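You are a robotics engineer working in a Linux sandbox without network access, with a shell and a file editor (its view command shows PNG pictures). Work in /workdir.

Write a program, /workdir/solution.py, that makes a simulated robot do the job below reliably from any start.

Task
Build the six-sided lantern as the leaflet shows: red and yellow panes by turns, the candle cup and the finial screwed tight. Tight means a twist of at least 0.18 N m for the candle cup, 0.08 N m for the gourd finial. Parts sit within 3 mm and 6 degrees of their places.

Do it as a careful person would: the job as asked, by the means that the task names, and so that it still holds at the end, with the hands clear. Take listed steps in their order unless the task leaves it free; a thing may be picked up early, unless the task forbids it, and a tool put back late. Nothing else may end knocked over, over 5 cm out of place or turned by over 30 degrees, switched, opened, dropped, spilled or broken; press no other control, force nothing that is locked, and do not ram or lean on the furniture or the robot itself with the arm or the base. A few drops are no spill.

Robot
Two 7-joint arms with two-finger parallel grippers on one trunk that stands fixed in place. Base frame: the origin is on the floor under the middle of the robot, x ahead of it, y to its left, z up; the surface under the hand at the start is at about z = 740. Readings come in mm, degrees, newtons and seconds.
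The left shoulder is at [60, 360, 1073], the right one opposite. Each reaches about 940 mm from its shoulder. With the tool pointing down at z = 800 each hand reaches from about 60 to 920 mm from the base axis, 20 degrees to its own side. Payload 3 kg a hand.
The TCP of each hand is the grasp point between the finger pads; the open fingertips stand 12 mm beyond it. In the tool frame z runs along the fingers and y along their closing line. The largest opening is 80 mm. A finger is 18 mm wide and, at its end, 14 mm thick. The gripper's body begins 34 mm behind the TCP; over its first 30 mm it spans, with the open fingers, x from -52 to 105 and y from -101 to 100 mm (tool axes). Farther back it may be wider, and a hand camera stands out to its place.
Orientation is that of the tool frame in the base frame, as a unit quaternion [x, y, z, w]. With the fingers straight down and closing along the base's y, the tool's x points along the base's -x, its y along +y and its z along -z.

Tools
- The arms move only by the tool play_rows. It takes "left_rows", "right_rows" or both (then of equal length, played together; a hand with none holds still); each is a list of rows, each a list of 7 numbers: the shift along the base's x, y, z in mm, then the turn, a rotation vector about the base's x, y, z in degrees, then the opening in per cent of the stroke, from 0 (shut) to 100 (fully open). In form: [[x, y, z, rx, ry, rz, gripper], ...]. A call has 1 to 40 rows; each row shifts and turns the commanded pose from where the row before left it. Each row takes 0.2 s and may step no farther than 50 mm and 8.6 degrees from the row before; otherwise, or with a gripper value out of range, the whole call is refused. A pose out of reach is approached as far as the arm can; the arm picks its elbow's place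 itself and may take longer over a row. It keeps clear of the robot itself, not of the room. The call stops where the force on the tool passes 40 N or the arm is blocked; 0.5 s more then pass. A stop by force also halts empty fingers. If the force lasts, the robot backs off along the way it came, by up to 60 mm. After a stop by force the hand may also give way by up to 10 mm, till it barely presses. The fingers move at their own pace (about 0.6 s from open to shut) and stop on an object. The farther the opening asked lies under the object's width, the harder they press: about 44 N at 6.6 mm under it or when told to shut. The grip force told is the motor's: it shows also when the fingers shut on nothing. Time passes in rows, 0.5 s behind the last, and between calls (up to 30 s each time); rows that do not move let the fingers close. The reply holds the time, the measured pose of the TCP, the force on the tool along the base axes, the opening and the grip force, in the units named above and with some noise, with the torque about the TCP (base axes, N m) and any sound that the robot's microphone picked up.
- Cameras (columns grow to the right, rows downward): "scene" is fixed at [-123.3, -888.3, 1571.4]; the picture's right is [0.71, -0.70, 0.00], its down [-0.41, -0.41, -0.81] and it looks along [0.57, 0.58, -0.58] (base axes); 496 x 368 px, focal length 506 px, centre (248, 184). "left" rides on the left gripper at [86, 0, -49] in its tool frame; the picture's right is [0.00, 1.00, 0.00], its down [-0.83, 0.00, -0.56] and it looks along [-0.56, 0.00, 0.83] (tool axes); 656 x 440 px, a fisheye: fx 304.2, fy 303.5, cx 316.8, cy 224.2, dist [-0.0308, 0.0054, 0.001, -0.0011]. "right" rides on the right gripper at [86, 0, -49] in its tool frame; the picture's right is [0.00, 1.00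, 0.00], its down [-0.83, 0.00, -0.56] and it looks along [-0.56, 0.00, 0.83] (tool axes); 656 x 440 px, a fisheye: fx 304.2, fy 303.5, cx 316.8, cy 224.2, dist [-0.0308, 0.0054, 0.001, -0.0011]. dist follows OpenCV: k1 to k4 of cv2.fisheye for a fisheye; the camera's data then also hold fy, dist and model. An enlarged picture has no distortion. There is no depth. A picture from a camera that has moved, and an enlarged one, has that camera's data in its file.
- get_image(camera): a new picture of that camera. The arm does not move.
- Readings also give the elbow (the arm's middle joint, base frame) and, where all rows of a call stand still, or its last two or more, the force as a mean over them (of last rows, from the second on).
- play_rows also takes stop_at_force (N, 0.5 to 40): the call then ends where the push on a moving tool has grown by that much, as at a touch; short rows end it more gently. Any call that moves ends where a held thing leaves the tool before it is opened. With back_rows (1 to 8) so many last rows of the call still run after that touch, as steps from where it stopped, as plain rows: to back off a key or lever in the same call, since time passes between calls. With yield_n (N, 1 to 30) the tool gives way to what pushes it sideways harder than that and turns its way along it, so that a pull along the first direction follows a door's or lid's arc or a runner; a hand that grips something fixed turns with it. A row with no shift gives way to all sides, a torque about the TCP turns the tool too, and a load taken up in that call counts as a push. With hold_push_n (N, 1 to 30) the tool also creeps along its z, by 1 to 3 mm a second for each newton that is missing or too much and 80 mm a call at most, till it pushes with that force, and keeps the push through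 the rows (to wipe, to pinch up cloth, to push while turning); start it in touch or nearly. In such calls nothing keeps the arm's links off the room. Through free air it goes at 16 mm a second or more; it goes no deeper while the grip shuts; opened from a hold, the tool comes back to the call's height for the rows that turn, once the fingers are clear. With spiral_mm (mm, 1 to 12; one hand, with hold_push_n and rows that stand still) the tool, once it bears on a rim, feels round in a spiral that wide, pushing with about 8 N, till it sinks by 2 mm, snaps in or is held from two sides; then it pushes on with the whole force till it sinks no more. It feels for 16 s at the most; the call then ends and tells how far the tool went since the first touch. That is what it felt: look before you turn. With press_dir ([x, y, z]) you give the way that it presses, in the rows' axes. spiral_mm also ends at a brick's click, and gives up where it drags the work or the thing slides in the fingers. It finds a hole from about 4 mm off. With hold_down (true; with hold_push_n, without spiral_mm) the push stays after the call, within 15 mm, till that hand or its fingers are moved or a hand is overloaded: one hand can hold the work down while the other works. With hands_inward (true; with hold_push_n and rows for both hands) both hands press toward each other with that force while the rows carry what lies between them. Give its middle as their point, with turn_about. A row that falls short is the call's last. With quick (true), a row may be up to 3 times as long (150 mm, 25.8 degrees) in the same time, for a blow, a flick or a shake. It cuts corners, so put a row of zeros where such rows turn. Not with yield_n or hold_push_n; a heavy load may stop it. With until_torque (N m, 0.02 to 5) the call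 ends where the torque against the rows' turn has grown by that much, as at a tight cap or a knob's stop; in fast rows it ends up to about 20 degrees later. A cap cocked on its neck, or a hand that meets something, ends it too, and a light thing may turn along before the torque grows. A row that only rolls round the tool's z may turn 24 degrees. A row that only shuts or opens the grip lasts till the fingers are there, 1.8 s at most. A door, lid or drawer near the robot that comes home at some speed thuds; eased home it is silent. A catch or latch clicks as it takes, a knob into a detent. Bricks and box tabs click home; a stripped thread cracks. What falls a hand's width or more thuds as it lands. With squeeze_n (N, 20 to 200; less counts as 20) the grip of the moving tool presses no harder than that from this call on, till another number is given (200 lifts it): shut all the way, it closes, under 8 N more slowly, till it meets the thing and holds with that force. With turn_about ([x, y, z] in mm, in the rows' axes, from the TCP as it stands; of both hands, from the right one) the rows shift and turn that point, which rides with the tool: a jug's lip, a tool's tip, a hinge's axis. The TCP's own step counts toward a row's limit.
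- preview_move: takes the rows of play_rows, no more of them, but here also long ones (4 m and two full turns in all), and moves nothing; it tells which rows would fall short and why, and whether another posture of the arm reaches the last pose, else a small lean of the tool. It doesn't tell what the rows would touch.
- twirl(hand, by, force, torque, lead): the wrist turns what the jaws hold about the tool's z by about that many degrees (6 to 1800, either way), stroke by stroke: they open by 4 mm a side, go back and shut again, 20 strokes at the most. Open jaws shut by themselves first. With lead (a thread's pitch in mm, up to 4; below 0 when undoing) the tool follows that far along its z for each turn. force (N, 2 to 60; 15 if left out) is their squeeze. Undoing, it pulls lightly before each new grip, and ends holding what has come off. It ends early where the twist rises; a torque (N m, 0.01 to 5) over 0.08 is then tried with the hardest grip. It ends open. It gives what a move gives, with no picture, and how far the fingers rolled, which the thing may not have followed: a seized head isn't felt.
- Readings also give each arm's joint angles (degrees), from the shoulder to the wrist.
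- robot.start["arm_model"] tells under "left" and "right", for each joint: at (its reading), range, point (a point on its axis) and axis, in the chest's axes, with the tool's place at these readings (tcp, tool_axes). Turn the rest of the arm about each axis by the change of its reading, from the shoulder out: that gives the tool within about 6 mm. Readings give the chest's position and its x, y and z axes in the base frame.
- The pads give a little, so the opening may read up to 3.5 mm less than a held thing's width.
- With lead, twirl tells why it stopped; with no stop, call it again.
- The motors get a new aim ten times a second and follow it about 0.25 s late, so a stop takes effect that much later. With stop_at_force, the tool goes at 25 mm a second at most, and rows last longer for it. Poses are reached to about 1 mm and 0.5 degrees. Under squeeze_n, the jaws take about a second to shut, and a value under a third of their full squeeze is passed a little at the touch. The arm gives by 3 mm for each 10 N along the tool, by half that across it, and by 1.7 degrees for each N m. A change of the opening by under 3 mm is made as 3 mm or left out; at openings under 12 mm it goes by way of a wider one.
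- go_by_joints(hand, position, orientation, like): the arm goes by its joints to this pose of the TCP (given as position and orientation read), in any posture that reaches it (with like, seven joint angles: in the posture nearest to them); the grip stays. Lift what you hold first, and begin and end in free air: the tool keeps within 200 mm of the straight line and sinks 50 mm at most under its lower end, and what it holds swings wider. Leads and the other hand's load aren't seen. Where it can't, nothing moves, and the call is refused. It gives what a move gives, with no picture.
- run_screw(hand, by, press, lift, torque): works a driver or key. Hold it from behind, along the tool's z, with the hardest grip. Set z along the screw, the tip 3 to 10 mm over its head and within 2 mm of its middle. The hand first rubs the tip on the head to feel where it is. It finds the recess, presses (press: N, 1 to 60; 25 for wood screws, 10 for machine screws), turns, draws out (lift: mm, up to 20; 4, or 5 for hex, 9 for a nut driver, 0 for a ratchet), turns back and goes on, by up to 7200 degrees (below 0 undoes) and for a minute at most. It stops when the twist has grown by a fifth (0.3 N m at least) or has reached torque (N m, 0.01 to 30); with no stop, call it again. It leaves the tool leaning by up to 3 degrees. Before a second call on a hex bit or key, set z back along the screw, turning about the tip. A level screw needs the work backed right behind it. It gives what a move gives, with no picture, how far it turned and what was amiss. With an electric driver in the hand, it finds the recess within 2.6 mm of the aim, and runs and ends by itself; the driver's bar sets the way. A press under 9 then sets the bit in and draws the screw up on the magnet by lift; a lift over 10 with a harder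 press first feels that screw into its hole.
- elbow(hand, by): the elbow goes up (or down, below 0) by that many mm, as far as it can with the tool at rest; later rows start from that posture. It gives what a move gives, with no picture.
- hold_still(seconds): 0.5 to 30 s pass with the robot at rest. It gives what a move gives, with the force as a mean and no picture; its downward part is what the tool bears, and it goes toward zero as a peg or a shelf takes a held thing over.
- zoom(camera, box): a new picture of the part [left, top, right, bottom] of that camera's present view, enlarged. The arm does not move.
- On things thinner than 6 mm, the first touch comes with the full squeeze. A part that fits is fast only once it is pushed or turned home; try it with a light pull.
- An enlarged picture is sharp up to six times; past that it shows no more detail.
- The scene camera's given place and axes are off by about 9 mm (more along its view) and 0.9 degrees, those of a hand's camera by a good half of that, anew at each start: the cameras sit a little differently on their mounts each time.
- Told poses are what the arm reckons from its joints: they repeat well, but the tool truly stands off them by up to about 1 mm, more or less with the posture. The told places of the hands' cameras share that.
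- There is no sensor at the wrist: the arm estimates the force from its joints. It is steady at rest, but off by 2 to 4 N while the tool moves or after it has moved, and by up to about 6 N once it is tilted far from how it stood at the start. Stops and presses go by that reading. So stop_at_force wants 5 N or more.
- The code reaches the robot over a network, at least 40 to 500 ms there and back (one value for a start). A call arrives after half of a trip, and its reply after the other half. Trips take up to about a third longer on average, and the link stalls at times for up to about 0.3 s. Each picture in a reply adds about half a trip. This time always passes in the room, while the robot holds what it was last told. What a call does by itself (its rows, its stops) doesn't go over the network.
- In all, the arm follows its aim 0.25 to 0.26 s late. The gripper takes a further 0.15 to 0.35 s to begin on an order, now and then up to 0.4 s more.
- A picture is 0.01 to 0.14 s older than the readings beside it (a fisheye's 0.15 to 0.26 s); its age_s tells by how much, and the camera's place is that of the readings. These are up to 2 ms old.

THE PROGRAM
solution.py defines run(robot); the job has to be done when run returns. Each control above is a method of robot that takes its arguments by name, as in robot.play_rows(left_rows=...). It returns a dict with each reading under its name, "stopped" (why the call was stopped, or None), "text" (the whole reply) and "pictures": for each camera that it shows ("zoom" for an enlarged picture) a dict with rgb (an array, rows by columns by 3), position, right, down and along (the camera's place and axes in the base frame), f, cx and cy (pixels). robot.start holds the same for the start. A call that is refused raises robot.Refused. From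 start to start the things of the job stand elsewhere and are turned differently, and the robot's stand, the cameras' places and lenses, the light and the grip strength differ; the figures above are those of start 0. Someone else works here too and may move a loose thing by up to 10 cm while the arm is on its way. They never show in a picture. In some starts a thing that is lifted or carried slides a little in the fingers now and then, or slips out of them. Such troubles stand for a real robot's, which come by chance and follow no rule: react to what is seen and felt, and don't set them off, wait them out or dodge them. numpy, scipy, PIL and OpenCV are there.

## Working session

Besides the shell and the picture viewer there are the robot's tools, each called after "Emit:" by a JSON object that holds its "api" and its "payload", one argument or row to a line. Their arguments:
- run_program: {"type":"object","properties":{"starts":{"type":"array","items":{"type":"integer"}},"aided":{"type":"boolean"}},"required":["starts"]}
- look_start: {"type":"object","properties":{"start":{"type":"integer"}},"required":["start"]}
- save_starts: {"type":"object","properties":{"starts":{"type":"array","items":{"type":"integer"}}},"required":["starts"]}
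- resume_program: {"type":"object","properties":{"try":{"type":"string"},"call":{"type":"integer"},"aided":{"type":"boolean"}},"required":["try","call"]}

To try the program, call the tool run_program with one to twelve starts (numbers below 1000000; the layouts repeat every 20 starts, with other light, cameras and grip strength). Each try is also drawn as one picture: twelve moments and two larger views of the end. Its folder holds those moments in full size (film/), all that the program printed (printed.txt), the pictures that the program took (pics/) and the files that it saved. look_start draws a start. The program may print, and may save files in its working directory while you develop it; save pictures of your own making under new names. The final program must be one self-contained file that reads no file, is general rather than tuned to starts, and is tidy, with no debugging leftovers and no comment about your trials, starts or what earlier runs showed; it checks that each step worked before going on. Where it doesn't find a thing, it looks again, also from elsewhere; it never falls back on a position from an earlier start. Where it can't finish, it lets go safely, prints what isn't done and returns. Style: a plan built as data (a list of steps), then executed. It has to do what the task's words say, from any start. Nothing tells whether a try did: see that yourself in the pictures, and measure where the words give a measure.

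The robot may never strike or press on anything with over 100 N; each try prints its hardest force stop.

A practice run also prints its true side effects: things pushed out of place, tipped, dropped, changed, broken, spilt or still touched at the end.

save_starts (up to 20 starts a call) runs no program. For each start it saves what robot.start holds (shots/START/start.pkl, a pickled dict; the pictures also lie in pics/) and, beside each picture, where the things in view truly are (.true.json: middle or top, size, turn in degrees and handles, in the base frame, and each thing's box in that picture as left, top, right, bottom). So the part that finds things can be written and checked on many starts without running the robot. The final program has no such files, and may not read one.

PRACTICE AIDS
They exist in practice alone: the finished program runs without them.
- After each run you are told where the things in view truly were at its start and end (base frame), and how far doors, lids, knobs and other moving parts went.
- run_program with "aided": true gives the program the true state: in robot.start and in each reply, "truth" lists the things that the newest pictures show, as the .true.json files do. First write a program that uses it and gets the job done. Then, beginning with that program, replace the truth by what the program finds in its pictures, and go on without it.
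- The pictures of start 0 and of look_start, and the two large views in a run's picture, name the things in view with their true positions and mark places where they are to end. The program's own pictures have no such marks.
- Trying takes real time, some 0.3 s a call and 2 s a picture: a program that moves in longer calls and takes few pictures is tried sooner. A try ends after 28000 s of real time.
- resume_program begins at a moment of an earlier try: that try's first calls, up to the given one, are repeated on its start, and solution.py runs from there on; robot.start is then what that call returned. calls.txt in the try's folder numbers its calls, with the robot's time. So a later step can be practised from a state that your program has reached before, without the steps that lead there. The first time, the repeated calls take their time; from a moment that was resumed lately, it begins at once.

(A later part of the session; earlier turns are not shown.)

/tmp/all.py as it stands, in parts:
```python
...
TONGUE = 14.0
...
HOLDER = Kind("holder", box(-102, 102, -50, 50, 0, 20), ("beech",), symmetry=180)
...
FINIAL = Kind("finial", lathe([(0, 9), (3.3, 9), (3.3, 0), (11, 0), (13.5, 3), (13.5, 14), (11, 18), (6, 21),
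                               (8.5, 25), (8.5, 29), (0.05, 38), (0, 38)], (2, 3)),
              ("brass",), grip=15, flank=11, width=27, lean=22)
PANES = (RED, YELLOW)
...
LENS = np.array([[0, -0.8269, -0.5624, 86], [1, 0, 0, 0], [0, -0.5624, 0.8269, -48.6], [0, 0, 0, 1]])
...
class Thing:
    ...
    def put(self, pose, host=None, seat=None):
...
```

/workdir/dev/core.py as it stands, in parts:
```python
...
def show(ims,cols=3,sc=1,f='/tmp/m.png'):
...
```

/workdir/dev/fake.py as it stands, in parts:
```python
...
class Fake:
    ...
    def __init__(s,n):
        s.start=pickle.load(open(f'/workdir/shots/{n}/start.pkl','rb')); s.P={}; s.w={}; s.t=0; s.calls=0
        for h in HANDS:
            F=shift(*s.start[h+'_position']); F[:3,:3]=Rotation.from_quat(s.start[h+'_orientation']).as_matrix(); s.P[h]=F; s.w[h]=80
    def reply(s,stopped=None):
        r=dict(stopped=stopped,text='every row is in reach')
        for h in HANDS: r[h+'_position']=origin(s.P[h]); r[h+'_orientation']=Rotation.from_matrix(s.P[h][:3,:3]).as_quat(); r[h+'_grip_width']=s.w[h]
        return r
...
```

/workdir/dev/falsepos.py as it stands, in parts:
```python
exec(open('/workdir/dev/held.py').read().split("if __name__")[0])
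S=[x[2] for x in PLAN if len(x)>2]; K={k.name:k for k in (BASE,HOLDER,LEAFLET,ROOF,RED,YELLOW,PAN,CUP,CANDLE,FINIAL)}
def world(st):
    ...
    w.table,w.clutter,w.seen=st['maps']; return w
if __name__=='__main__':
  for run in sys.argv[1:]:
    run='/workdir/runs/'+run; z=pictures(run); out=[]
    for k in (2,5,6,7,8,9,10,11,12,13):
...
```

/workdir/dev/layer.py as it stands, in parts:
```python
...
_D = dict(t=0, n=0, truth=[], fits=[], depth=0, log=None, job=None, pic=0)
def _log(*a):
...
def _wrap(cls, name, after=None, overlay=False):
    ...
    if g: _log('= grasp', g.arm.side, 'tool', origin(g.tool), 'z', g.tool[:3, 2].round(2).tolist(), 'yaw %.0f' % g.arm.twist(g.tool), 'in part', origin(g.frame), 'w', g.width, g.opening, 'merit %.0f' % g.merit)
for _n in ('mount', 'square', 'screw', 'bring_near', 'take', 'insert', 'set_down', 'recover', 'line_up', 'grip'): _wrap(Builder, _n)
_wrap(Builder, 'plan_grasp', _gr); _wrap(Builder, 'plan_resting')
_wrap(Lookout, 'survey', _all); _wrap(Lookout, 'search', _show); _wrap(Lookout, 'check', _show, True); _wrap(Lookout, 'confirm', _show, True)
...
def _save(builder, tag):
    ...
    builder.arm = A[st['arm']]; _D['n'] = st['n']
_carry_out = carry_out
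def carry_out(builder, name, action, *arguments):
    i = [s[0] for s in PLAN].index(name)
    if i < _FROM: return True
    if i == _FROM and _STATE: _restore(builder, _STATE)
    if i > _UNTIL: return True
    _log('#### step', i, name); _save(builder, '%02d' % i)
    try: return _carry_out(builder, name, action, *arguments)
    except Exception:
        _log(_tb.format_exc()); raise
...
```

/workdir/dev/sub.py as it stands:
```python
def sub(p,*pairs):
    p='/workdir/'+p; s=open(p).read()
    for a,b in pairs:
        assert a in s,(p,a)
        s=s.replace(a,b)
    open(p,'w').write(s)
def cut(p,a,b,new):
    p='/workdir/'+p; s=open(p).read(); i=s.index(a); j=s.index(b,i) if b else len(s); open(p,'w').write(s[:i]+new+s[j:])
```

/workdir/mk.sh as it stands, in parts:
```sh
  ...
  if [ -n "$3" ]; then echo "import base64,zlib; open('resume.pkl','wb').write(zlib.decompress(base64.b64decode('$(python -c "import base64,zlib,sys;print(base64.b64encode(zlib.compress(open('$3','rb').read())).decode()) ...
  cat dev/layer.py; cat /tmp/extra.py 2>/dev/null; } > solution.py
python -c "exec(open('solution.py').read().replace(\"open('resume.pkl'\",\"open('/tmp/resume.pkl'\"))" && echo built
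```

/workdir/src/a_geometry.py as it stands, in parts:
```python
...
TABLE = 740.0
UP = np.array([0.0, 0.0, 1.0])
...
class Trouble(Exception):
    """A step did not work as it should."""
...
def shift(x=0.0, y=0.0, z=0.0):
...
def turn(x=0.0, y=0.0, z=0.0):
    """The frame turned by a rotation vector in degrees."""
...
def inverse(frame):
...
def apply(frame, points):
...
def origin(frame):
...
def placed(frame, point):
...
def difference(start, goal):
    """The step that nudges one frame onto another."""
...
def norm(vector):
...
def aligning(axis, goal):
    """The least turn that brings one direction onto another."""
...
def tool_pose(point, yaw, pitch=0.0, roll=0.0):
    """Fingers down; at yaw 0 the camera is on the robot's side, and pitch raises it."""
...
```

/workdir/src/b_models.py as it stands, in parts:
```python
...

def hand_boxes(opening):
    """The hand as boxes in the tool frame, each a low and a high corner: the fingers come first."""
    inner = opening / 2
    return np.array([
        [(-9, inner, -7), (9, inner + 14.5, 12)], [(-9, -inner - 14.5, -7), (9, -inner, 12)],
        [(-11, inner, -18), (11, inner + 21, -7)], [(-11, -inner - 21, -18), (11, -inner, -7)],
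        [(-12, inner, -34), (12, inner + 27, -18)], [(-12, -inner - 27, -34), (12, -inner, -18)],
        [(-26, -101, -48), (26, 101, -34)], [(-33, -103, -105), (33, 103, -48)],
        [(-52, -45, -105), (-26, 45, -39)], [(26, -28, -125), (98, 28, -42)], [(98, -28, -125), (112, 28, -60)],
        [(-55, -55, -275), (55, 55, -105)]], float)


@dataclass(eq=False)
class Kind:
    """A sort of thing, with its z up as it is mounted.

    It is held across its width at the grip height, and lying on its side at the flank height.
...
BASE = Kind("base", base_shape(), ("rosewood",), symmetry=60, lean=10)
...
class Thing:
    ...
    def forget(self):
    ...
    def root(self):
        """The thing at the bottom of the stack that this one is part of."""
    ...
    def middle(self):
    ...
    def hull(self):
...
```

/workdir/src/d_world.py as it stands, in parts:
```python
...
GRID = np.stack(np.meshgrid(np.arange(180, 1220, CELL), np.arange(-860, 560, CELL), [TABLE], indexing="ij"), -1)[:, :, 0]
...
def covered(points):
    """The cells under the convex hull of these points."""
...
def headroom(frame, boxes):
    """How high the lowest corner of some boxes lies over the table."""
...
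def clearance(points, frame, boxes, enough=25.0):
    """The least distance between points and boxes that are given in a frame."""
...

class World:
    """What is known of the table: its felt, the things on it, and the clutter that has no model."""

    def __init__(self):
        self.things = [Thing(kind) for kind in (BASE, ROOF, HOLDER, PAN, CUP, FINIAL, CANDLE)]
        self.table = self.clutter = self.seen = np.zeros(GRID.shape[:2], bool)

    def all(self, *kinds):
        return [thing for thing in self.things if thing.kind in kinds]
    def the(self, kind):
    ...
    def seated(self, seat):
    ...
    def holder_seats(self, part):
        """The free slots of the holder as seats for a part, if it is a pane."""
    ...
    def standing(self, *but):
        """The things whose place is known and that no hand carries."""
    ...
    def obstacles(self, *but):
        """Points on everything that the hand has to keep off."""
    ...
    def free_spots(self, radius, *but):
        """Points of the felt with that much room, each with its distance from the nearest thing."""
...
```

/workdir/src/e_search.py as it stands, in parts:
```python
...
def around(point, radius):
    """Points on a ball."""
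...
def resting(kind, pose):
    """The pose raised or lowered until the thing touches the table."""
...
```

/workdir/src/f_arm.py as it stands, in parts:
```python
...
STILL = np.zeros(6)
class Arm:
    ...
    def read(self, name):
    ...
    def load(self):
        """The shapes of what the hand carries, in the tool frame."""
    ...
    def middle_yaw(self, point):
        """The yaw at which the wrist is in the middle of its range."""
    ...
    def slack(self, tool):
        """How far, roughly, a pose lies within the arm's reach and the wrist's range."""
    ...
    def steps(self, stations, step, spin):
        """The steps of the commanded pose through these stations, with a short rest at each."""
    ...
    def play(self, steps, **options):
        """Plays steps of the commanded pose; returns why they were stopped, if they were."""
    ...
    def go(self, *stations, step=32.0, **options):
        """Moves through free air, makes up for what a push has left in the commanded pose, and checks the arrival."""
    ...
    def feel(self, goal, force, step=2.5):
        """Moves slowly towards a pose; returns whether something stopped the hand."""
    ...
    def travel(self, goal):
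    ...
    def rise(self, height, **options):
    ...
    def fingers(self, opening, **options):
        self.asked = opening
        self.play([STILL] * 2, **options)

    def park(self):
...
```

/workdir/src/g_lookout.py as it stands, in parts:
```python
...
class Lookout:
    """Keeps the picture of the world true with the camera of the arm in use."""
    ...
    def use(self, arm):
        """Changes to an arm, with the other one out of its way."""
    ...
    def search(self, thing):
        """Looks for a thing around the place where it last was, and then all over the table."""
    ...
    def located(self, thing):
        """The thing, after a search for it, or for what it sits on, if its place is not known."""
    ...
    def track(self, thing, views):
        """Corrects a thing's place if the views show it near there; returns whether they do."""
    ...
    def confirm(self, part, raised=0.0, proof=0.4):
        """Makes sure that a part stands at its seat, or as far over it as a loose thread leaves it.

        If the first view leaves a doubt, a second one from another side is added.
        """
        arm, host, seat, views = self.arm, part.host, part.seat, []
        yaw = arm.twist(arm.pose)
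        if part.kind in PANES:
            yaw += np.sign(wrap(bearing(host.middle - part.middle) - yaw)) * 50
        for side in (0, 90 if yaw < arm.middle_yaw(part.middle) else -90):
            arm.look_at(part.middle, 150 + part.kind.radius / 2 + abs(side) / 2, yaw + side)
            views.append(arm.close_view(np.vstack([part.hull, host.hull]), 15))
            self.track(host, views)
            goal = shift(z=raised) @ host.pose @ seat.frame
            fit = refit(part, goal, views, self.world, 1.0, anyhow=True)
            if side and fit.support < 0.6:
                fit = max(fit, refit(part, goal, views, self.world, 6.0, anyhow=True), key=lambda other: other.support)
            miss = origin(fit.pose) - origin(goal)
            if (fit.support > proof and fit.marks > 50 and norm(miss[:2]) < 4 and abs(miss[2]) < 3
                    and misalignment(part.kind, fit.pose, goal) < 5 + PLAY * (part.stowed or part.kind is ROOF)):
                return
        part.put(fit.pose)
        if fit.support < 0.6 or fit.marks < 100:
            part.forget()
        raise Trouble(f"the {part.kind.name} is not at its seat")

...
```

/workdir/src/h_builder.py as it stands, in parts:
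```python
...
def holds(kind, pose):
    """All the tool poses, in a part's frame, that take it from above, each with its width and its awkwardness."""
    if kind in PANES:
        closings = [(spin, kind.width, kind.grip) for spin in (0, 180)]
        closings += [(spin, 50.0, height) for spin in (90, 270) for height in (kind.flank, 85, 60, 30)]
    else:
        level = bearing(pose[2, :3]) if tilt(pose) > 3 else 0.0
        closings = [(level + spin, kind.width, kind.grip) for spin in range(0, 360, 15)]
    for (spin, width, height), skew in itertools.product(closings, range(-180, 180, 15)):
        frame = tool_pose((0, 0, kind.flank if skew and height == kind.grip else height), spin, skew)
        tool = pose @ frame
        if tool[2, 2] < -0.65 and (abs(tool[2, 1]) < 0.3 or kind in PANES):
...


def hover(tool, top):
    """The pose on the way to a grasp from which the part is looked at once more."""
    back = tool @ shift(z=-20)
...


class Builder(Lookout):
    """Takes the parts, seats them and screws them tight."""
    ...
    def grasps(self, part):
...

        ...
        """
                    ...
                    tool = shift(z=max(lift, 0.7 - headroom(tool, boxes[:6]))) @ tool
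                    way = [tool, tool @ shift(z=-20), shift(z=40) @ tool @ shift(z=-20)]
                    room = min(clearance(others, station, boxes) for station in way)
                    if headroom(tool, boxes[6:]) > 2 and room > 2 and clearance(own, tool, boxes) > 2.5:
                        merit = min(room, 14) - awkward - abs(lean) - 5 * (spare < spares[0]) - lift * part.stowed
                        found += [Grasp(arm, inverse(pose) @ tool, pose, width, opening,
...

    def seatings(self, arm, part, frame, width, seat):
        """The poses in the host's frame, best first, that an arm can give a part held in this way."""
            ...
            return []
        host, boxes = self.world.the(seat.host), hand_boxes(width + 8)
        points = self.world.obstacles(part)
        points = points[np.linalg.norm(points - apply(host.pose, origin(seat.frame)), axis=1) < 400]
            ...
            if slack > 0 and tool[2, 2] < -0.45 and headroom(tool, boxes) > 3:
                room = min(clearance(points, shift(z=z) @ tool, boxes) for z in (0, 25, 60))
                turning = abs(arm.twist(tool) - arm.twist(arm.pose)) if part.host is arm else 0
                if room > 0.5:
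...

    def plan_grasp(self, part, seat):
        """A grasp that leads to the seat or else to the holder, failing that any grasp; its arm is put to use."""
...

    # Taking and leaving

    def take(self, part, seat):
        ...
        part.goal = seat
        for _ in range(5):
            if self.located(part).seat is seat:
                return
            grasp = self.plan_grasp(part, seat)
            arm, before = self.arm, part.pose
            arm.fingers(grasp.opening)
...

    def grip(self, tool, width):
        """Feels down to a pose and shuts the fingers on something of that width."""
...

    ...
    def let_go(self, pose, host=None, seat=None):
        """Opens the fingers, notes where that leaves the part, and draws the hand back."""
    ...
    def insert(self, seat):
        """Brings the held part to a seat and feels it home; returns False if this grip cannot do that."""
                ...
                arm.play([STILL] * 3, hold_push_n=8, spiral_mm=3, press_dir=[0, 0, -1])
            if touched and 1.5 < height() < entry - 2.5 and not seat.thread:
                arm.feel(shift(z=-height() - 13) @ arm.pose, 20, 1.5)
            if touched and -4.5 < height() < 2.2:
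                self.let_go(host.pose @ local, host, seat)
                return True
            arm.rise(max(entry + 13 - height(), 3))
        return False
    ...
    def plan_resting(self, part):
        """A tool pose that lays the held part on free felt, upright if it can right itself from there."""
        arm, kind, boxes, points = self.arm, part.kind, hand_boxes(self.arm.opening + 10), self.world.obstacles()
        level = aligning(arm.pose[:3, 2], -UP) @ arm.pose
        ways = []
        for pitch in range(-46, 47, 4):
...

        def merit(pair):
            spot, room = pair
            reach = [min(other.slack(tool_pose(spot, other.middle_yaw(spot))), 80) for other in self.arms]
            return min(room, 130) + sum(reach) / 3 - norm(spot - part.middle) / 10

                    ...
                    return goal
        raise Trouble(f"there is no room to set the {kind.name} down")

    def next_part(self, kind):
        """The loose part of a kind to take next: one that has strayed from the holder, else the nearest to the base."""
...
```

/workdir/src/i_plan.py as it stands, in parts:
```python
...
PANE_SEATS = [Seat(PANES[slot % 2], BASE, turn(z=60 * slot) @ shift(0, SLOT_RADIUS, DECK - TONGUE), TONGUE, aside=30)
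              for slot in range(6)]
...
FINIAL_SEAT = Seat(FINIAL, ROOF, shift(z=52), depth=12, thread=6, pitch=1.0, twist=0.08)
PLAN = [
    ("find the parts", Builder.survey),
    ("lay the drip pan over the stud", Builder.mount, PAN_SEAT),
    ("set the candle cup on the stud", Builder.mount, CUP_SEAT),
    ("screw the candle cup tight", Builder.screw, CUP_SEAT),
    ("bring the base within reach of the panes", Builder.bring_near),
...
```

```bash
cd /workdir && cp -r src /tmp/src_025b && python - <<'E'
import sys; sys.path.insert(0,'dev')
from sub import sub,cut
sub('src/f_arm.py',
('''        self.asked = opening
        self.play([STILL] * 2, **options)
''','''        """Opens or shuts the fingers, and once more if a stop by force has halted them."""
        self.asked = opening
        if self.play([STILL] * 2, **options):
            self.play([STILL] * 2, **options)
'''))
sub('src/h_builder.py',
('''        closings = [(spin, kind.width, kind.grip) for spin in (0, 180)]
''','''        closings = [(spin, kind.width, height) for spin in (0, 180) for height in (kind.grip, 60, TONGUE)]
'''),
('''def hover(tool, top):''','''def footholds(kind, pose, boxes):
    """The tool poses that press on a pane or close round another part just anyhow, each with its awkwardness."""
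    dots = apply(pose, kind.dots)
    for height in (66, 38, 96) if kind in PANES else (kind.middle[2],):
        point = apply(pose, (0, 0, height))
        top = dots[np.linalg.norm((dots - point)[:, :2], axis=1) < 17, 2].max()
        level = top if kind in PANES else max(dots[:, 2].min() + 2, top - 35)
        for yaw, pitch in itertools.product(range(0, 360, 15), (0, -22, 25, 50)):
            tool = tool_pose(point, yaw, pitch) @ shift(z=-12 * (kind in PANES))
            tool = shift(z=level - TABLE - headroom(tool, boxes[:6])) @ tool
            if headroom(tool, boxes[6:]) > 5 and clearance(dots, tool, boxes[6:]) > 5:
                yield tool, abs(pitch) / 8 + (top - dots[:, 2].min()) / 4 + abs(height - kind.middle[2]) / 10


def flattened(kind, pose):
    """How a thing comes to rest on the table from a pose: a pane on a face, anything else as it is."""
    if kind in PANES:
        face = pose[:3, 1] * (1 if pose[2, 1] > 0 else -1)
        pose = placed(aligning(face, UP) @ pose, apply(pose, kind.middle)) @ shift(*-kind.middle)
    return resting(kind, pose)


def hover(tool, top):'''),
('''                    way = [tool, tool @ shift(z=-20), shift(z=40) @ tool @ shift(z=-20)]
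                    room = min(clearance(others, station, boxes) for station in way)
                    if headroom(tool, boxes[6:]) > 2 and room > 2 and clearance(own, tool, boxes) > 2.5:
''','''                    if headroom(tool, boxes[6:]) < 2 or clearance(own, tool, boxes) < 2.5:
                        continue
                    room = min(clearance(others, tool, boxes), shaft(others, tool @ shift(z=-20), boxes))
                    if room > 2:
'''),
('''                room = min(clearance(points, shift(z=z) @ tool, boxes) for z in (0, 25, 60))
''','''                room = shaft(points, tool, boxes)
'''),
('''            if touched and 1.5 < height() < entry - 2.5 and not seat.thread:
                arm.feel(shift(z=-height() - 13) @ arm.pose, 20, 1.5)
            if touched and -4.5 < height() < 2.2:
                self.let_go(host.pose @ local, host, seat)
                return True
''','''            if touched and height() > -4.5:
                if 1.5 < height() < entry - 2.5 and not seat.thread and seat.host is not HOLDER:
                    arm.feel(shift(z=-height() - 9) @ arm.pose, 20, 1.5)
                if height() < (entry / 2 if seat.host is HOLDER else 2.2):
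                    self.let_go(host.pose @ local, host, seat)
                    return True
'''),
('''            grasp = self.plan_grasp(part, seat)
            arm, before''','''            grasp = self.plan_grasp(part)
            if grasp is None:
                self.tow(part)
                continue
            arm, before'''),
('''        for _ in range(5):
            if self.located(part).seat is seat:''','''        for _ in range(6):
            if self.located(part).seat is seat:'''),
('''    def grip(self, tool, width):''','''    def tow(self, part):
        """Draws a part that there is no room to take out into the open: a pane under the fingertips."""
        opening = 0 if part.kind in PANES else min(2 * part.kind.radius + 14, 79.5)
        tool, way = self.plan_tow(part, hand_boxes(opening))
        arm = self.arm
        arm.fingers(opening)
        arm.travel(shift(z=30) @ tool)
        part.put(shift(*way / 2) @ part.pose)
        part.forget()
        if part.kind in PANES:
            arm.feel(shift(z=-8) @ tool, 6)
            arm.play(arm.steps([shift(*way) @ arm.pose], 8, 4), hold_push_n=6, press_dir=[0, 0, -1])
        else:
            arm.feel(tool, 7)
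            arm.fingers(0, squeeze_n=20)
            arm.go(shift(z=5) @ arm.pose, shift(*way, 5) @ arm.pose, step=12)
            arm.feel(shift(z=-6) @ arm.pose, 6)
            arm.fingers(opening)
        arm.rise(40)

    def grip(self, tool, width):'''),
)
cut('src/h_builder.py','    def plan_grasp(self, part, seat):','    # Taking and leaving','''    def onward(self, part):
        """The grasps that lead to a part's goal, then those that lead to the holder, with the tool's pose there."""
        grasps = self.grasps(part)
        for seats in ([part.goal], [] if part.stowed else self.world.holder_seats(part)):
            for grasp, seat in itertools.product(grasps, seats):
                for local in self.seatings(grasp.arm, part, grasp.frame, grasp.width, seat)[:1]:
                    yield grasp, self.world.the(seat.host).pose @ local @ grasp.frame

    def promising(self, part, pose):
        """Whether a part could be taken on towards its goal if it were left at this pose."""
        local, host, seat = part.local, part.host, part.seat
        part.put(flattened(part.kind, pose))
        leads_on = any(self.onward(part))
        part.local, part.host, part.seat = local, host, seat
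        return leads_on

    def plan_grasp(self, part):
        """A grasp that leads on, failing that any grasp, failing that None; its arm is put to use."""
        top = part.hull[:, 2].max()
        for grasp, tool in self.onward(part):
            above = hover(grasp.tool, top)
            if self.use(grasp.arm).reaches(above, grasp.tool, above, shift(z=40) @ tool, tool):
                return grasp
        return next((grasp for grasp in self.grasps(part)
                     if self.use(grasp.arm).reaches(hover(grasp.tool, top), grasp.tool)), None)

    def open_spots(self, part, radius):
        """Spots of free felt for a part, best first: roomy, near and in reach of both arms."""
        def merit(pair):
            spot, room = pair
            reach = [min(arm.slack(tool_pose(spot, arm.middle_yaw(spot))), 80) for arm in self.arms]
            return min(room, 130) + sum(reach) / 3 - norm(spot - part.middle) / 8

        spots = []
        for spot, _ in sorted(self.world.free_spots(radius, part), key=merit, reverse=True):
            if all(norm(spot - other) > 30 for other in spots):
                spots.append(spot)
        return spots

    def plan_tow(self, part, boxes):
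        """The tool pose and the straight way for towing a part; the arm for it is put to use."""
        kind, points = part.kind, self.world.obstacles(part)
        rated = [(shaft(points, tool, boxes), awkward, tool) for tool, awkward in footholds(kind, part.pose, boxes)]
        tools = [tool for room, _, tool in sorted(rated, key=lambda row: row[1] - min(row[0], 14)) if room > 3]

        def crowding(step):
            local = apply(inverse(shift(*step) @ part.pose), points)
            return ((local > kind.bounds[0] - 2) & (local < kind.bounds[1] + 2)).all(1).sum()

        ways = [(spot - part.middle)[:2] for spot in self.open_spots(part, min(kind.radius, 40))]
        paths = [np.linspace((0, 0), way, int(norm(way) / 10) + 2) for way in ways if 30 < norm(way) < 300]
        paths = [path for path in paths if max(map(crowding, path)) <= 1.5 * crowding(path[0])]
        choice = (path for path in paths[:15] if self.promising(part, shift(*path[-1]) @ part.pose))
        for path in itertools.chain(choice, paths) if not part.stowed else ():
            for tool, arm in itertools.product(tools, sorted(self.arms, key=lambda arm: arm is not self.arm)):
                end = shift(*path[-1]) @ tool
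                if (min(arm.slack(tool), arm.slack(end)) > 5 and shaft(points, end, boxes) > 3
                        and all(clearance(points, shift(*step) @ tool, boxes) > 3 for step in path)
                        and self.use(arm).reaches(shift(z=60) @ tool, tool, end)):
                    return tool, path[-1]
        part.root.forget()
        raise Trouble(f"there is no way to take the {kind.name}")

''')
cut('src/h_builder.py','''
        def merit(pair):
            spot, room = pair
            reach = [min(other.slack''','''        raise Trouble(f"there is no room to set''','''        goals = []
        for spot, twist in itertools.product(self.open_spots(part, kind.radius)[:30], (0, 45, -45, 90, -90)):
            goal = turn(z=arm.middle_yaw(spot) + twist) @ tool
            goal = shift(*(spot - apply(goal @ part.local, kind.middle))[:2]) @ goal
            if arm.slack(goal) > 20 and shaft(points, goal, boxes) > 10:
                goals.append(goal)
        choice = (goal for goal in goals[:20] if part.goal and self.promising(part, goal @ part.local))
        for goal in itertools.chain(choice, goals):
            if arm.reaches(shift(z=60) @ goal, goal):
                return goal
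''')
sub('src/h_builder.py',('''        level = aligning(arm.pose[:3, 2], -UP) @ arm.pose
''',''))
sub('src/d_world.py',('''class World:''','''def shaft(points, frame, boxes):
    """The least clearance of boxes on their way straight up from a frame."""
    return min(clearance(points, shift(z=height) @ frame, boxes) for height in (0, 25, 60, 100, 140))


class World:'''))
sub('src/g_lookout.py',
('''            self.track(host, views)
            goal =''','''            present = self.track(host, views)
            goal ='''),
('''                return
        part.put(fit.pose)
''','''                return
        if not present:
            before = host.pose
            self.search(host.root)
            if norm(difference(before, host.pose)) > 5:
                return self.confirm(part, raised, proof)
        part.put(fit.pose)
'''))
sub('dev/layer.py',("'line_up', 'grip')","'line_up', 'grip', 'tow', 'lay_down')"),
("_wrap(Builder, 'plan_grasp', _gr);","_wrap(Builder, 'plan_tow', lambda s, r, *a: r and _log('= tow', s.arm.side, origin(r[0]), 'z', r[0][:3, 2].round(2).tolist(), 'yaw %.0f' % s.arm.twist(r[0]), 'way', r[1]))\n_wrap(Builder, 'plan_grasp', _gr);"),
("    try: return _carry_out(","    _D['step'] = i\n    if i == _FROM and _STATE and '_hook' in globals(): _hook(builder)\n    try: return _carry_out("),
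("_carry_out = carry_out\n","""_search = Lookout.search
def _search2(self, thing):
    if _D.get('step'): thing.forget(); _save(self, '%02d_c%d' % (_D['step'], _D['n']))
    return _search(self, thing)
Lookout.search = _search2
_carry_out = carry_out
"""))
E
cat dev/held.py | head -20; cat > /tmp/t5.py <<'E'
exec(open('/workdir/dev/falsepos.py').read().split("if __name__")[0])
class FakeArm(Arm):
    def __init__(s,side,world):
        s.side,s.world=side,world; s.sign=1 if side=='left' else -1; s.shoulder=np.array([60,360*s.sign,1073.]); s.calibrated=True; s.mount=LENS.copy()
        s.readings={side+'_position':[380,520*s.sign,1120],side+'_orientation':[0,1,0,0],side+'_grip_width':20}
    def reaches(s,*a): return True
    def park(s): pass
def builder(path):
    st=pickle.load(open(path,'rb')); b=Builder.__new__(Builder); b.world=world(st); b.arms=[FakeArm(s,b.world) for s in ('right','left')]; b.arm=b.arms[st['arm']=='left']; return b
def lose(b,xy,pose):
    p=min(b.world.all(*PANES),key=lambda t:norm(t.middle[:2]-xy)); p.put(pose); p.goal=next(s for s in PANE_SEATS if s.kind is p.kind and not b.world.seated(s)); return p
if __name__=='__main__':
  for path,xy,pose in (('025_start103/state_06',(698,22),shift(600.9,17.5,743.3)@turn(z=169.9)@turn(x=90)),('025_start106/state_09',(556,-4),shift(604.8,-12.3,771.1)@turn(z=-76.2)@turn(x=-104.2)),('025_start108/state_08',(653,257),shift(632.3,157.5,785)@turn(z=80)@turn(y=90)),('025_start105/state_13',None,None)):
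    b=builder('/workdir/runs/'+path+'.pkl'); t0=time.time()
    if xy: p=lose(b,xy,pose)
    else: p=b.world.the(FINIAL); p.goal=FINIAL_SEAT
    print(path,p.kind.name,p.middle,b.plan_grasp(p) is not None,'%.1f s'%(time.time()-t0))
    try:
        tool,way=b.plan_tow(p,hand_boxes(0 if xy else 54)); print('  ',b.arm.side,origin(tool),tool[:3,2],b.arm.twist(tool),way,'%.1f s'%(time.time()-t0),b.promising(p,shift(*way)@p.pose))
    except Trouble as e: print(e)
E
python /tmp/t5.py
```

```text
exec(open('/workdir/dev/core.py').read())
import re,os
def pictures(run):
    calls=[l.split() for l in open(run+'/calls.txt') if l.strip() and l.split()[0].isdigit()]
    zc=[int(c[0]) for c in calls if c[-1]=='zoom']; zf=sorted(glob.glob(run+'/pics/*_zoom.json'),key=lambda f:int(os.path.basename(f).split('_')[0]))
    return dict(zip(zc,zf))
def load(f):
    p=json.load(open(f)); p['rgb']=cv2.imread(f[:-5]+'.png')[:,:,::-1]; return p
def held(run,name='pane'):
    z=pictures(run); st=pickle.load(open(sorted(glob.glob(run+'/state_*.pkl'))[-1],'rb')); cur=None; side=0
    for l in open(run+'/log.txt'):
        if '>take' in l: cur=l
        if '= grasp' in l: side=int('left' in l)
        if '= in hand' in l and cur and name in cur:
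            n=int(l.split()[0]); p=load(z[n]); tool=told(p)@inverse(LENS)
            m=re.search(r'true (\[[^]]*\]) tilt (\S+)',l)
            yield n,p,tool,st['arms'][side][0],(eval(m[1]),m[2]) if m else None
if __name__=='__main__':
    ims=[]
    for run in sys.argv[1:]:Traceback (most recent call last):
  File "/tmp/t5.py", line 1, in <module>
    exec(open('/workdir/dev/falsepos.py').read().split("if __name__")[0])
    ~~~~^^^^^^^^^^^^^^^^^^^^^^^^^^^^^^^^^^^^^^^^^^^^^^^^^^^^^^^^^^^^^^^^^
  File "<string>", line 1
    exec(open('/workdir/dev/held.py').read().split("
                                                   ^
SyntaxError: unterminated string literal (detected at line 1)
```

```bash
cd /workdir && sed -i '1s/.*/exec(open("\/workdir\/dev\/falsepos.py").read().split("\\nif __name__")[0])/' /tmp/t5.py && cp /tmp/t5.py dev/offline.py && python dev/offline.py
```

```text
025_start103/state_06 red pane [611.334  76.078 743.3  ] False 1.7 s
   right [612.474  82.477 758.3  ] [ 0.  0. -1.] 0.0 [-31.334  43.922] 12.9 s False
025_start106/state_09 yellow pane [660.817   1.459 756.504] False 1.4 s
   left [634.075 -10.013 783.405] [ 0.542  0.542 -0.643] -135.0 [-120.817 -161.459] 4.0 s True
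025_start108/state_08 red pane [642.632 216.096 785.   ] False 0.9 s
   left [639.868 224.745 824.498] [ 0.324 -0.187 -0.927] -30.00000000000003 [-162.632    3.904] 2.2 s True
025_start105/state_13 finial [562.515  10.304 751.795] False 1.8 s
   right [562.515  10.304 754.803] [ 0.375  0.    -0.927] 0.0 [  -2.515 -150.304] 4.8 s True
```

```bash
cd /workdir && cat >> dev/offline.py <<'E'
def topdown(b,extra=()):
    w=b.world; img=np.zeros((*GRID.shape[:2],3),'u1'); img[w.table]=(60,100,60); img[w.table&~w.seen]=(40,60,40); img[w.clutter]=(200,100,200)
    for t in w.standing(): img[covered(t.hull)]={'holder':(120,170,210),'red pane':(0,0,255),'yellow pane':(0,220,220),'leaflet':(220,220,220),'base':(40,40,120),'roof':(80,40,120)}.get(t.kind.name,(0,160,255))
    for P,c in extra: img[covered(P)]=c
    return cv2.resize(img[::-1,::-1][60:,40:300],None,fx=2,fy=2,interpolation=0)
E
cat > /tmp/t6.py <<'E'
exec(open('/workdir/dev/offline.py').read().replace("if __name__=='__main__':","if 0:"))
ims=[]
for path,xy,pose in (('025_start103/state_06',(698,22),shift(600.9,17.5,743.3)@turn(z=169.9)@turn(x=90)),('025_start106/state_09',(556,-4),shift(604.8,-12.3,771.1)@turn(z=-76.2)@turn(x=-104.2))):
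    b=builder('/workdir/runs/'+path+'.pkl'); p=lose(b,xy,pose)
    sp=b.open_spots(p,40); ex=[(around(s,4),(255,255,0) if b.promising(p,shift(*(s-p.middle)[:2])@p.pose) else (0,0,0)) for s in sp if norm(s-p.middle)<330]
    ims.append(topdown(b,ex))
show(ims,2)
E
python /tmp/t6.py
```

```text
(no output)
```

View /tmp/m.png

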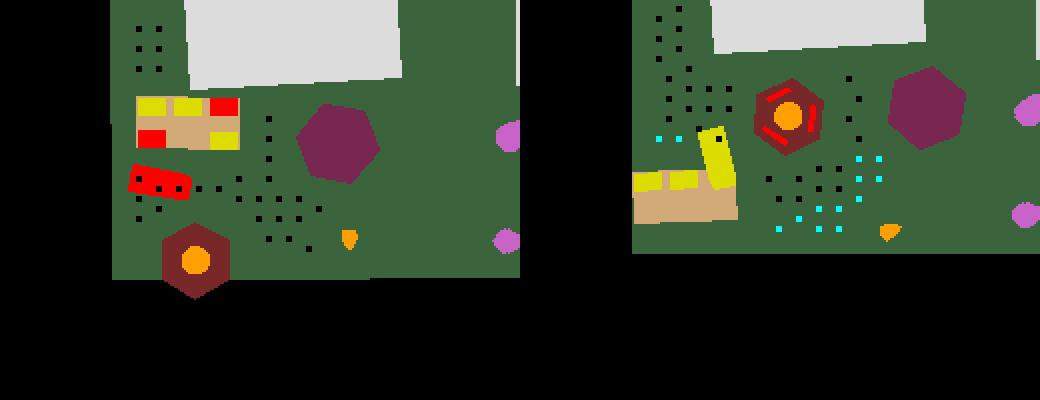

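```bash
cd /workdir && python - <<'E'
import sys,re; sys.path.insert(0,'dev')
from sub import sub,cut
cut('src/b_models.py','def hand_boxes(opening):','@dataclass(eq=False)\nclass Kind','''def hand_boxes(opening):
    """The hand as boxes in the tool frame, each a low and a high corner: first the fingers, then the body."""
    inner = opening / 2
    sections = [(9, 14.5, -7, 12), (10, 17.5, -13, -7), (11, 21.5, -22, -13), (12, 27, -34, -22)]
    fingers = [[(-half, y, back), (half, y + thick, front)]
               for half, thick, back, front in sections for y in (inner, -inner - thick)]
    body = [[(-26, -101, -48), (26, 101, -34)], [(-33, -103, -105), (33, 103, -48)],
            [(-52, -45, -105), (-26, 45, -39)], [(26, -28, -125), (98, 28, -42)], [(98, -28, -125), (112, 28, -60)],
            [(-55, -55, -275), (55, 55, -105)]]
    return np.array(fingers + body, float)


FINGERS, BODY = slice(8), slice(8, None)


''')
s=open('src/h_builder.py').read().replace('boxes[:6]','boxes[FINGERS]').replace('boxes[6:]','boxes[BODY]'); open('src/h_builder.py','w').write(s)
sub('src/h_builder.py',('''        host, boxes = self.world.the(seat.host), hand_boxes(width + 8)
''','''        host, shut, boxes = self.world.the(seat.host), hand_boxes(width), hand_boxes(width + 8)
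'''),('''                room = shaft(points, tool, boxes)
''','''                room = min(clearance(points, tool, boxes), shaft(points, tool, shut))
'''))
E
grep -n "\[:6\]\|\[6:\]" src/*.py
cat > /tmp/t7.py <<'E'
exec(open('/workdir/dev/offline.py').read().replace("if __name__=='__main__':","if 0:"))
import multiprocessing as mp
def job(a):
    run,k,seed=a; R=np.random.default_rng(seed); b=builder('%s/state_%02d.pkl'%(run,k)); seat=PLAN[k][2]; w=b.world
    p=b.next_part(seat.kind); p.goal=seat; A=p.middle; B=w.the(BASE).middle; t0=time.process_time()
    for _ in range(300):
        c=A+(B-A)*R.uniform(0,1)+R.normal(0,45,3); pose=resting(p.kind,shift(*c)@turn(z=R.uniform(0,360))@turn(x=90)@shift(*-p.kind.middle)); p.put(pose)
        cov=covered(p.hull)
        if w.table[cov].all() and not w.clutter[cov].any() and not any((covered(t.hull)&cov).any() for t in w.standing(p) if not t.stowed): break
    else: return run[-8:],k,'skip'
    out=[]
    for _ in range(4):
        if any(b.onward(p)): out.append('on'); break
        g=b.plan_grasp(p)
        try:
            if g:
                arm=g.arm; T=g.tool; arm.readings.update({arm.side+'_position':list(origin(T)),arm.side+'_orientation':list(Rotation.from_matrix(T[:3,:3]).as_quat()),arm.side+'_grip_width':g.width})
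                p.put(p.pose,arm); goal=b.plan_resting(p); p.put(flattened(p.kind,goal@p.local)); out.append('lay')
            else:
                tool,way=b.plan_tow(p,hand_boxes(0)); p.put(shift(*way)@p.pose); out.append('tow')
        except Trouble as e: out.append('FAIL '+str(e)[:20]); break
    return run[-8:],k,' '.join(out),seed,round(time.process_time()-t0)
runs=sorted(glob.glob('/workdir/runs/02[35]*'))
jobs=[(r,k,s+10*k+1000*i) for i,r in enumerate(runs) for k in (6,7,8,9,11) for s in range(int(sys.argv[1])) if os.path.exists('%s/state_%02d.pkl'%(r,k))]
import collections
with mp.Pool() as P: res=P.map(job,jobs,1)
print(collections.Counter(r[2] for r in res))
for r in res:
    if not r[2].endswith('on') and r[2]!='skip': print(r)
print(max(r[-1] for r in res if r[2]!='skip'))
E
nproc; export OMP_NUM_THREADS=1; time python /tmp/t7.py 1
```

```text
src/g_lookout.py:87:                return [inverse(view.camera @ nudged(np.eye(4), state[6:])) @ nudged(pose, state[:6]) for view in views]
src/g_lookout.py:93:                arm.mount, arm.calibrated = arm.mount @ nudged(np.eye(4), fit.state[6:]), True
src/g_lookout.py:94:                return base.put(nudged(pose, fit.state[:6]))
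src/h_builder.py:292:        for local in self.seatings(arm, part, inverse(part.local), arm.opening, seat)[:6]:
2
Counter({'lay on': 35, 'on': 23, 'tow on': 14, 'lay lay lay lay': 10, 'FAIL there is no way to t': 5, 'tow lay on': 2, 'lay lay on': 1, 'tow FAIL there is no way to t': 1})
('_start48', 6, 'lay lay lay lay', 60, 48)
('_start52', 6, 'lay lay lay lay', 2060, 24)
('_start57', 7, 'FAIL there is no way to t', 6070, 9)
('_start59', 6, 'lay lay lay lay', 7060, 41)
('start100', 6, 'lay lay lay lay', 8060, 42)
('start104', 6, 'lay lay lay lay', 12060, 40)
('start104', 9, 'lay lay lay lay', 12090, 100)
('start105', 6, 'lay lay lay lay', 13060, 32)
('start105', 7, 'FAIL there is no way to t', 13070, 7)
('start105', 8, 'tow FAIL there is no way to t', 13080, 11)
('start106', 6, 'lay lay lay lay', 14060, 41)
('start106', 8, 'FAIL there is no way to t', 14080, 12)
('start107', 6, 'lay lay lay lay', 15060, 50)
('start108', 6, 'FAIL there is no way to t', 16060, 11)
('start110', 7, 'FAIL there is no way to t', 17070, 10)
('start118', 6, 'lay lay lay lay', 19060, 42)
100
real	6m52.704s
user	12m21.028s
sys	0m56.555s
```

```bash
cd /workdir && cat > /tmp/t8.py <<'E'
exec(open('/workdir/dev/offline.py').read().replace("if __name__=='__main__':","if 0:"))
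runs=sorted(glob.glob('/workdir/runs/02[35]*'))
def case(seed):
    run=runs[seed//1000]; k=seed%1000//10; R=np.random.default_rng(seed); b=builder('%s/state_%02d.pkl'%(run,k)); seat=PLAN[k][2]; w=b.world
    p=b.next_part(seat.kind); p.goal=seat; A=p.middle; B=w.the(BASE).middle
    for _ in range(300):
        c=A+(B-A)*R.uniform(0,1)+R.normal(0,45,3); pose=resting(p.kind,shift(*c)@turn(z=R.uniform(0,360))@turn(x=90)@shift(*-p.kind.middle)); p.put(pose)
        cov=covered(p.hull)
        if w.table[cov].all() and not w.clutter[cov].any() and not any((covered(t.hull)&cov).any() for t in w.standing(p) if not t.stowed): break
    return b,p
if __name__=='__main__':
  ims=[]
  for seed in map(int,sys.argv[1:]):
    b,p=case(seed); w=b.world; ex=[(p.hull,(255,128,0))]+[(around(s,4),(0,0,0)) for s in b.open_spots(p,40) if norm(s-p.middle)<300]
    im=topdown(b,ex)[:300]; cv2.putText(im,str(seed),(400,280),0,.7,(255,255,255)); ims.append(im)
    points=w.obstacles(p); out=[]
    for seat in w.holder_seats(p):
        best=[]
        for h in (105,85,60,30):
          r=[]
          for skew in (45,60):
            for spin in (90,270):
                frame=tool_pose((0,0,h),spin,skew); frame=frame@shift(z=-13/np.sin(np.radians(skew)))
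                tool=w.the(HOLDER).pose@seat.frame@frame
                r.append('%.0f/%.0f/%.0f'%(min(clearance(points,tool,hand_boxes(58)),shaft(points,tool,hand_boxes(50))),headroom(tool,hand_boxes(58)),max(a.slack(tool) for a in b.arms)))
          best.append('%d: %s'%(h,' '.join(r)))
        out.append('%s %s'%(origin(seat.frame)[:2],' | '.join(best)))
    if len(out)==1: print(seed,*out)
  show(ims,3)
E
python /tmp/t8.py 60 2060 7060 8060 12090 13060 6070 13070 13080 14080 16060 17070
```

```text
60 [72. 33.] 105: 0/109/-61 0/109/104 0/93/-112 0/93/110 | 85: 0/89/-61 0/89/101 0/73/-113 0/73/105 | 60: 0/64/-62 0/64/95 0/48/-115 0/48/98 | 30: 0/34/-65 0/34/88 0/18/-119 0/18/88
2060 [72. 33.] 105: 2/109/4 0/109/94 0/93/-43 0/93/94 | 85: 0/89/3 0/89/94 0/73/-45 0/73/94 | 60: 0/64/1 0/64/94 0/48/-48 0/48/94 | 30: 0/34/-2 0/34/94 0/18/-53 0/18/94
7060 [72. 33.] 105: 2/109/-41 0/109/121 0/93/-92 0/93/123 | 85: 0/89/-41 0/89/117 0/73/-93 0/73/120 | 60: 0/64/-42 0/64/112 0/48/-95 0/48/113 | 30: 0/34/-45 0/34/104 0/18/-99 0/18/103
8060 [72. 33.] 105: 2/109/69 0/109/167 1/93/69 0/93/167 | 85: 0/89/69 0/89/167 0/73/69 0/73/167 | 60: 0/64/69 0/64/167 0/48/69 0/48/167 | 30: 0/34/69 0/34/167 0/18/69 0/18/167
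13060 [72. 33.] 105: 2/109/-41 0/109/-14 0/93/-91 0/93/-14 | 85: 0/89/-42 0/89/-14 0/73/-93 0/73/-14 | 60: 0/64/-43 0/64/-14 0/48/-95 0/48/-14 | 30: 0/34/-46 0/34/-14 0/18/-99 0/18/-14
16060 [72. 33.] 105: 0/109/-65 0/109/104 0/93/-116 0/93/110 | 85: 0/89/-65 0/89/100 0/73/-117 0/73/105 | 60: 0/64/-66 0/64/95 0/48/-119 0/48/97 | 30: 0/34/-69 0/34/87 0/18/-123 0/18/88
```

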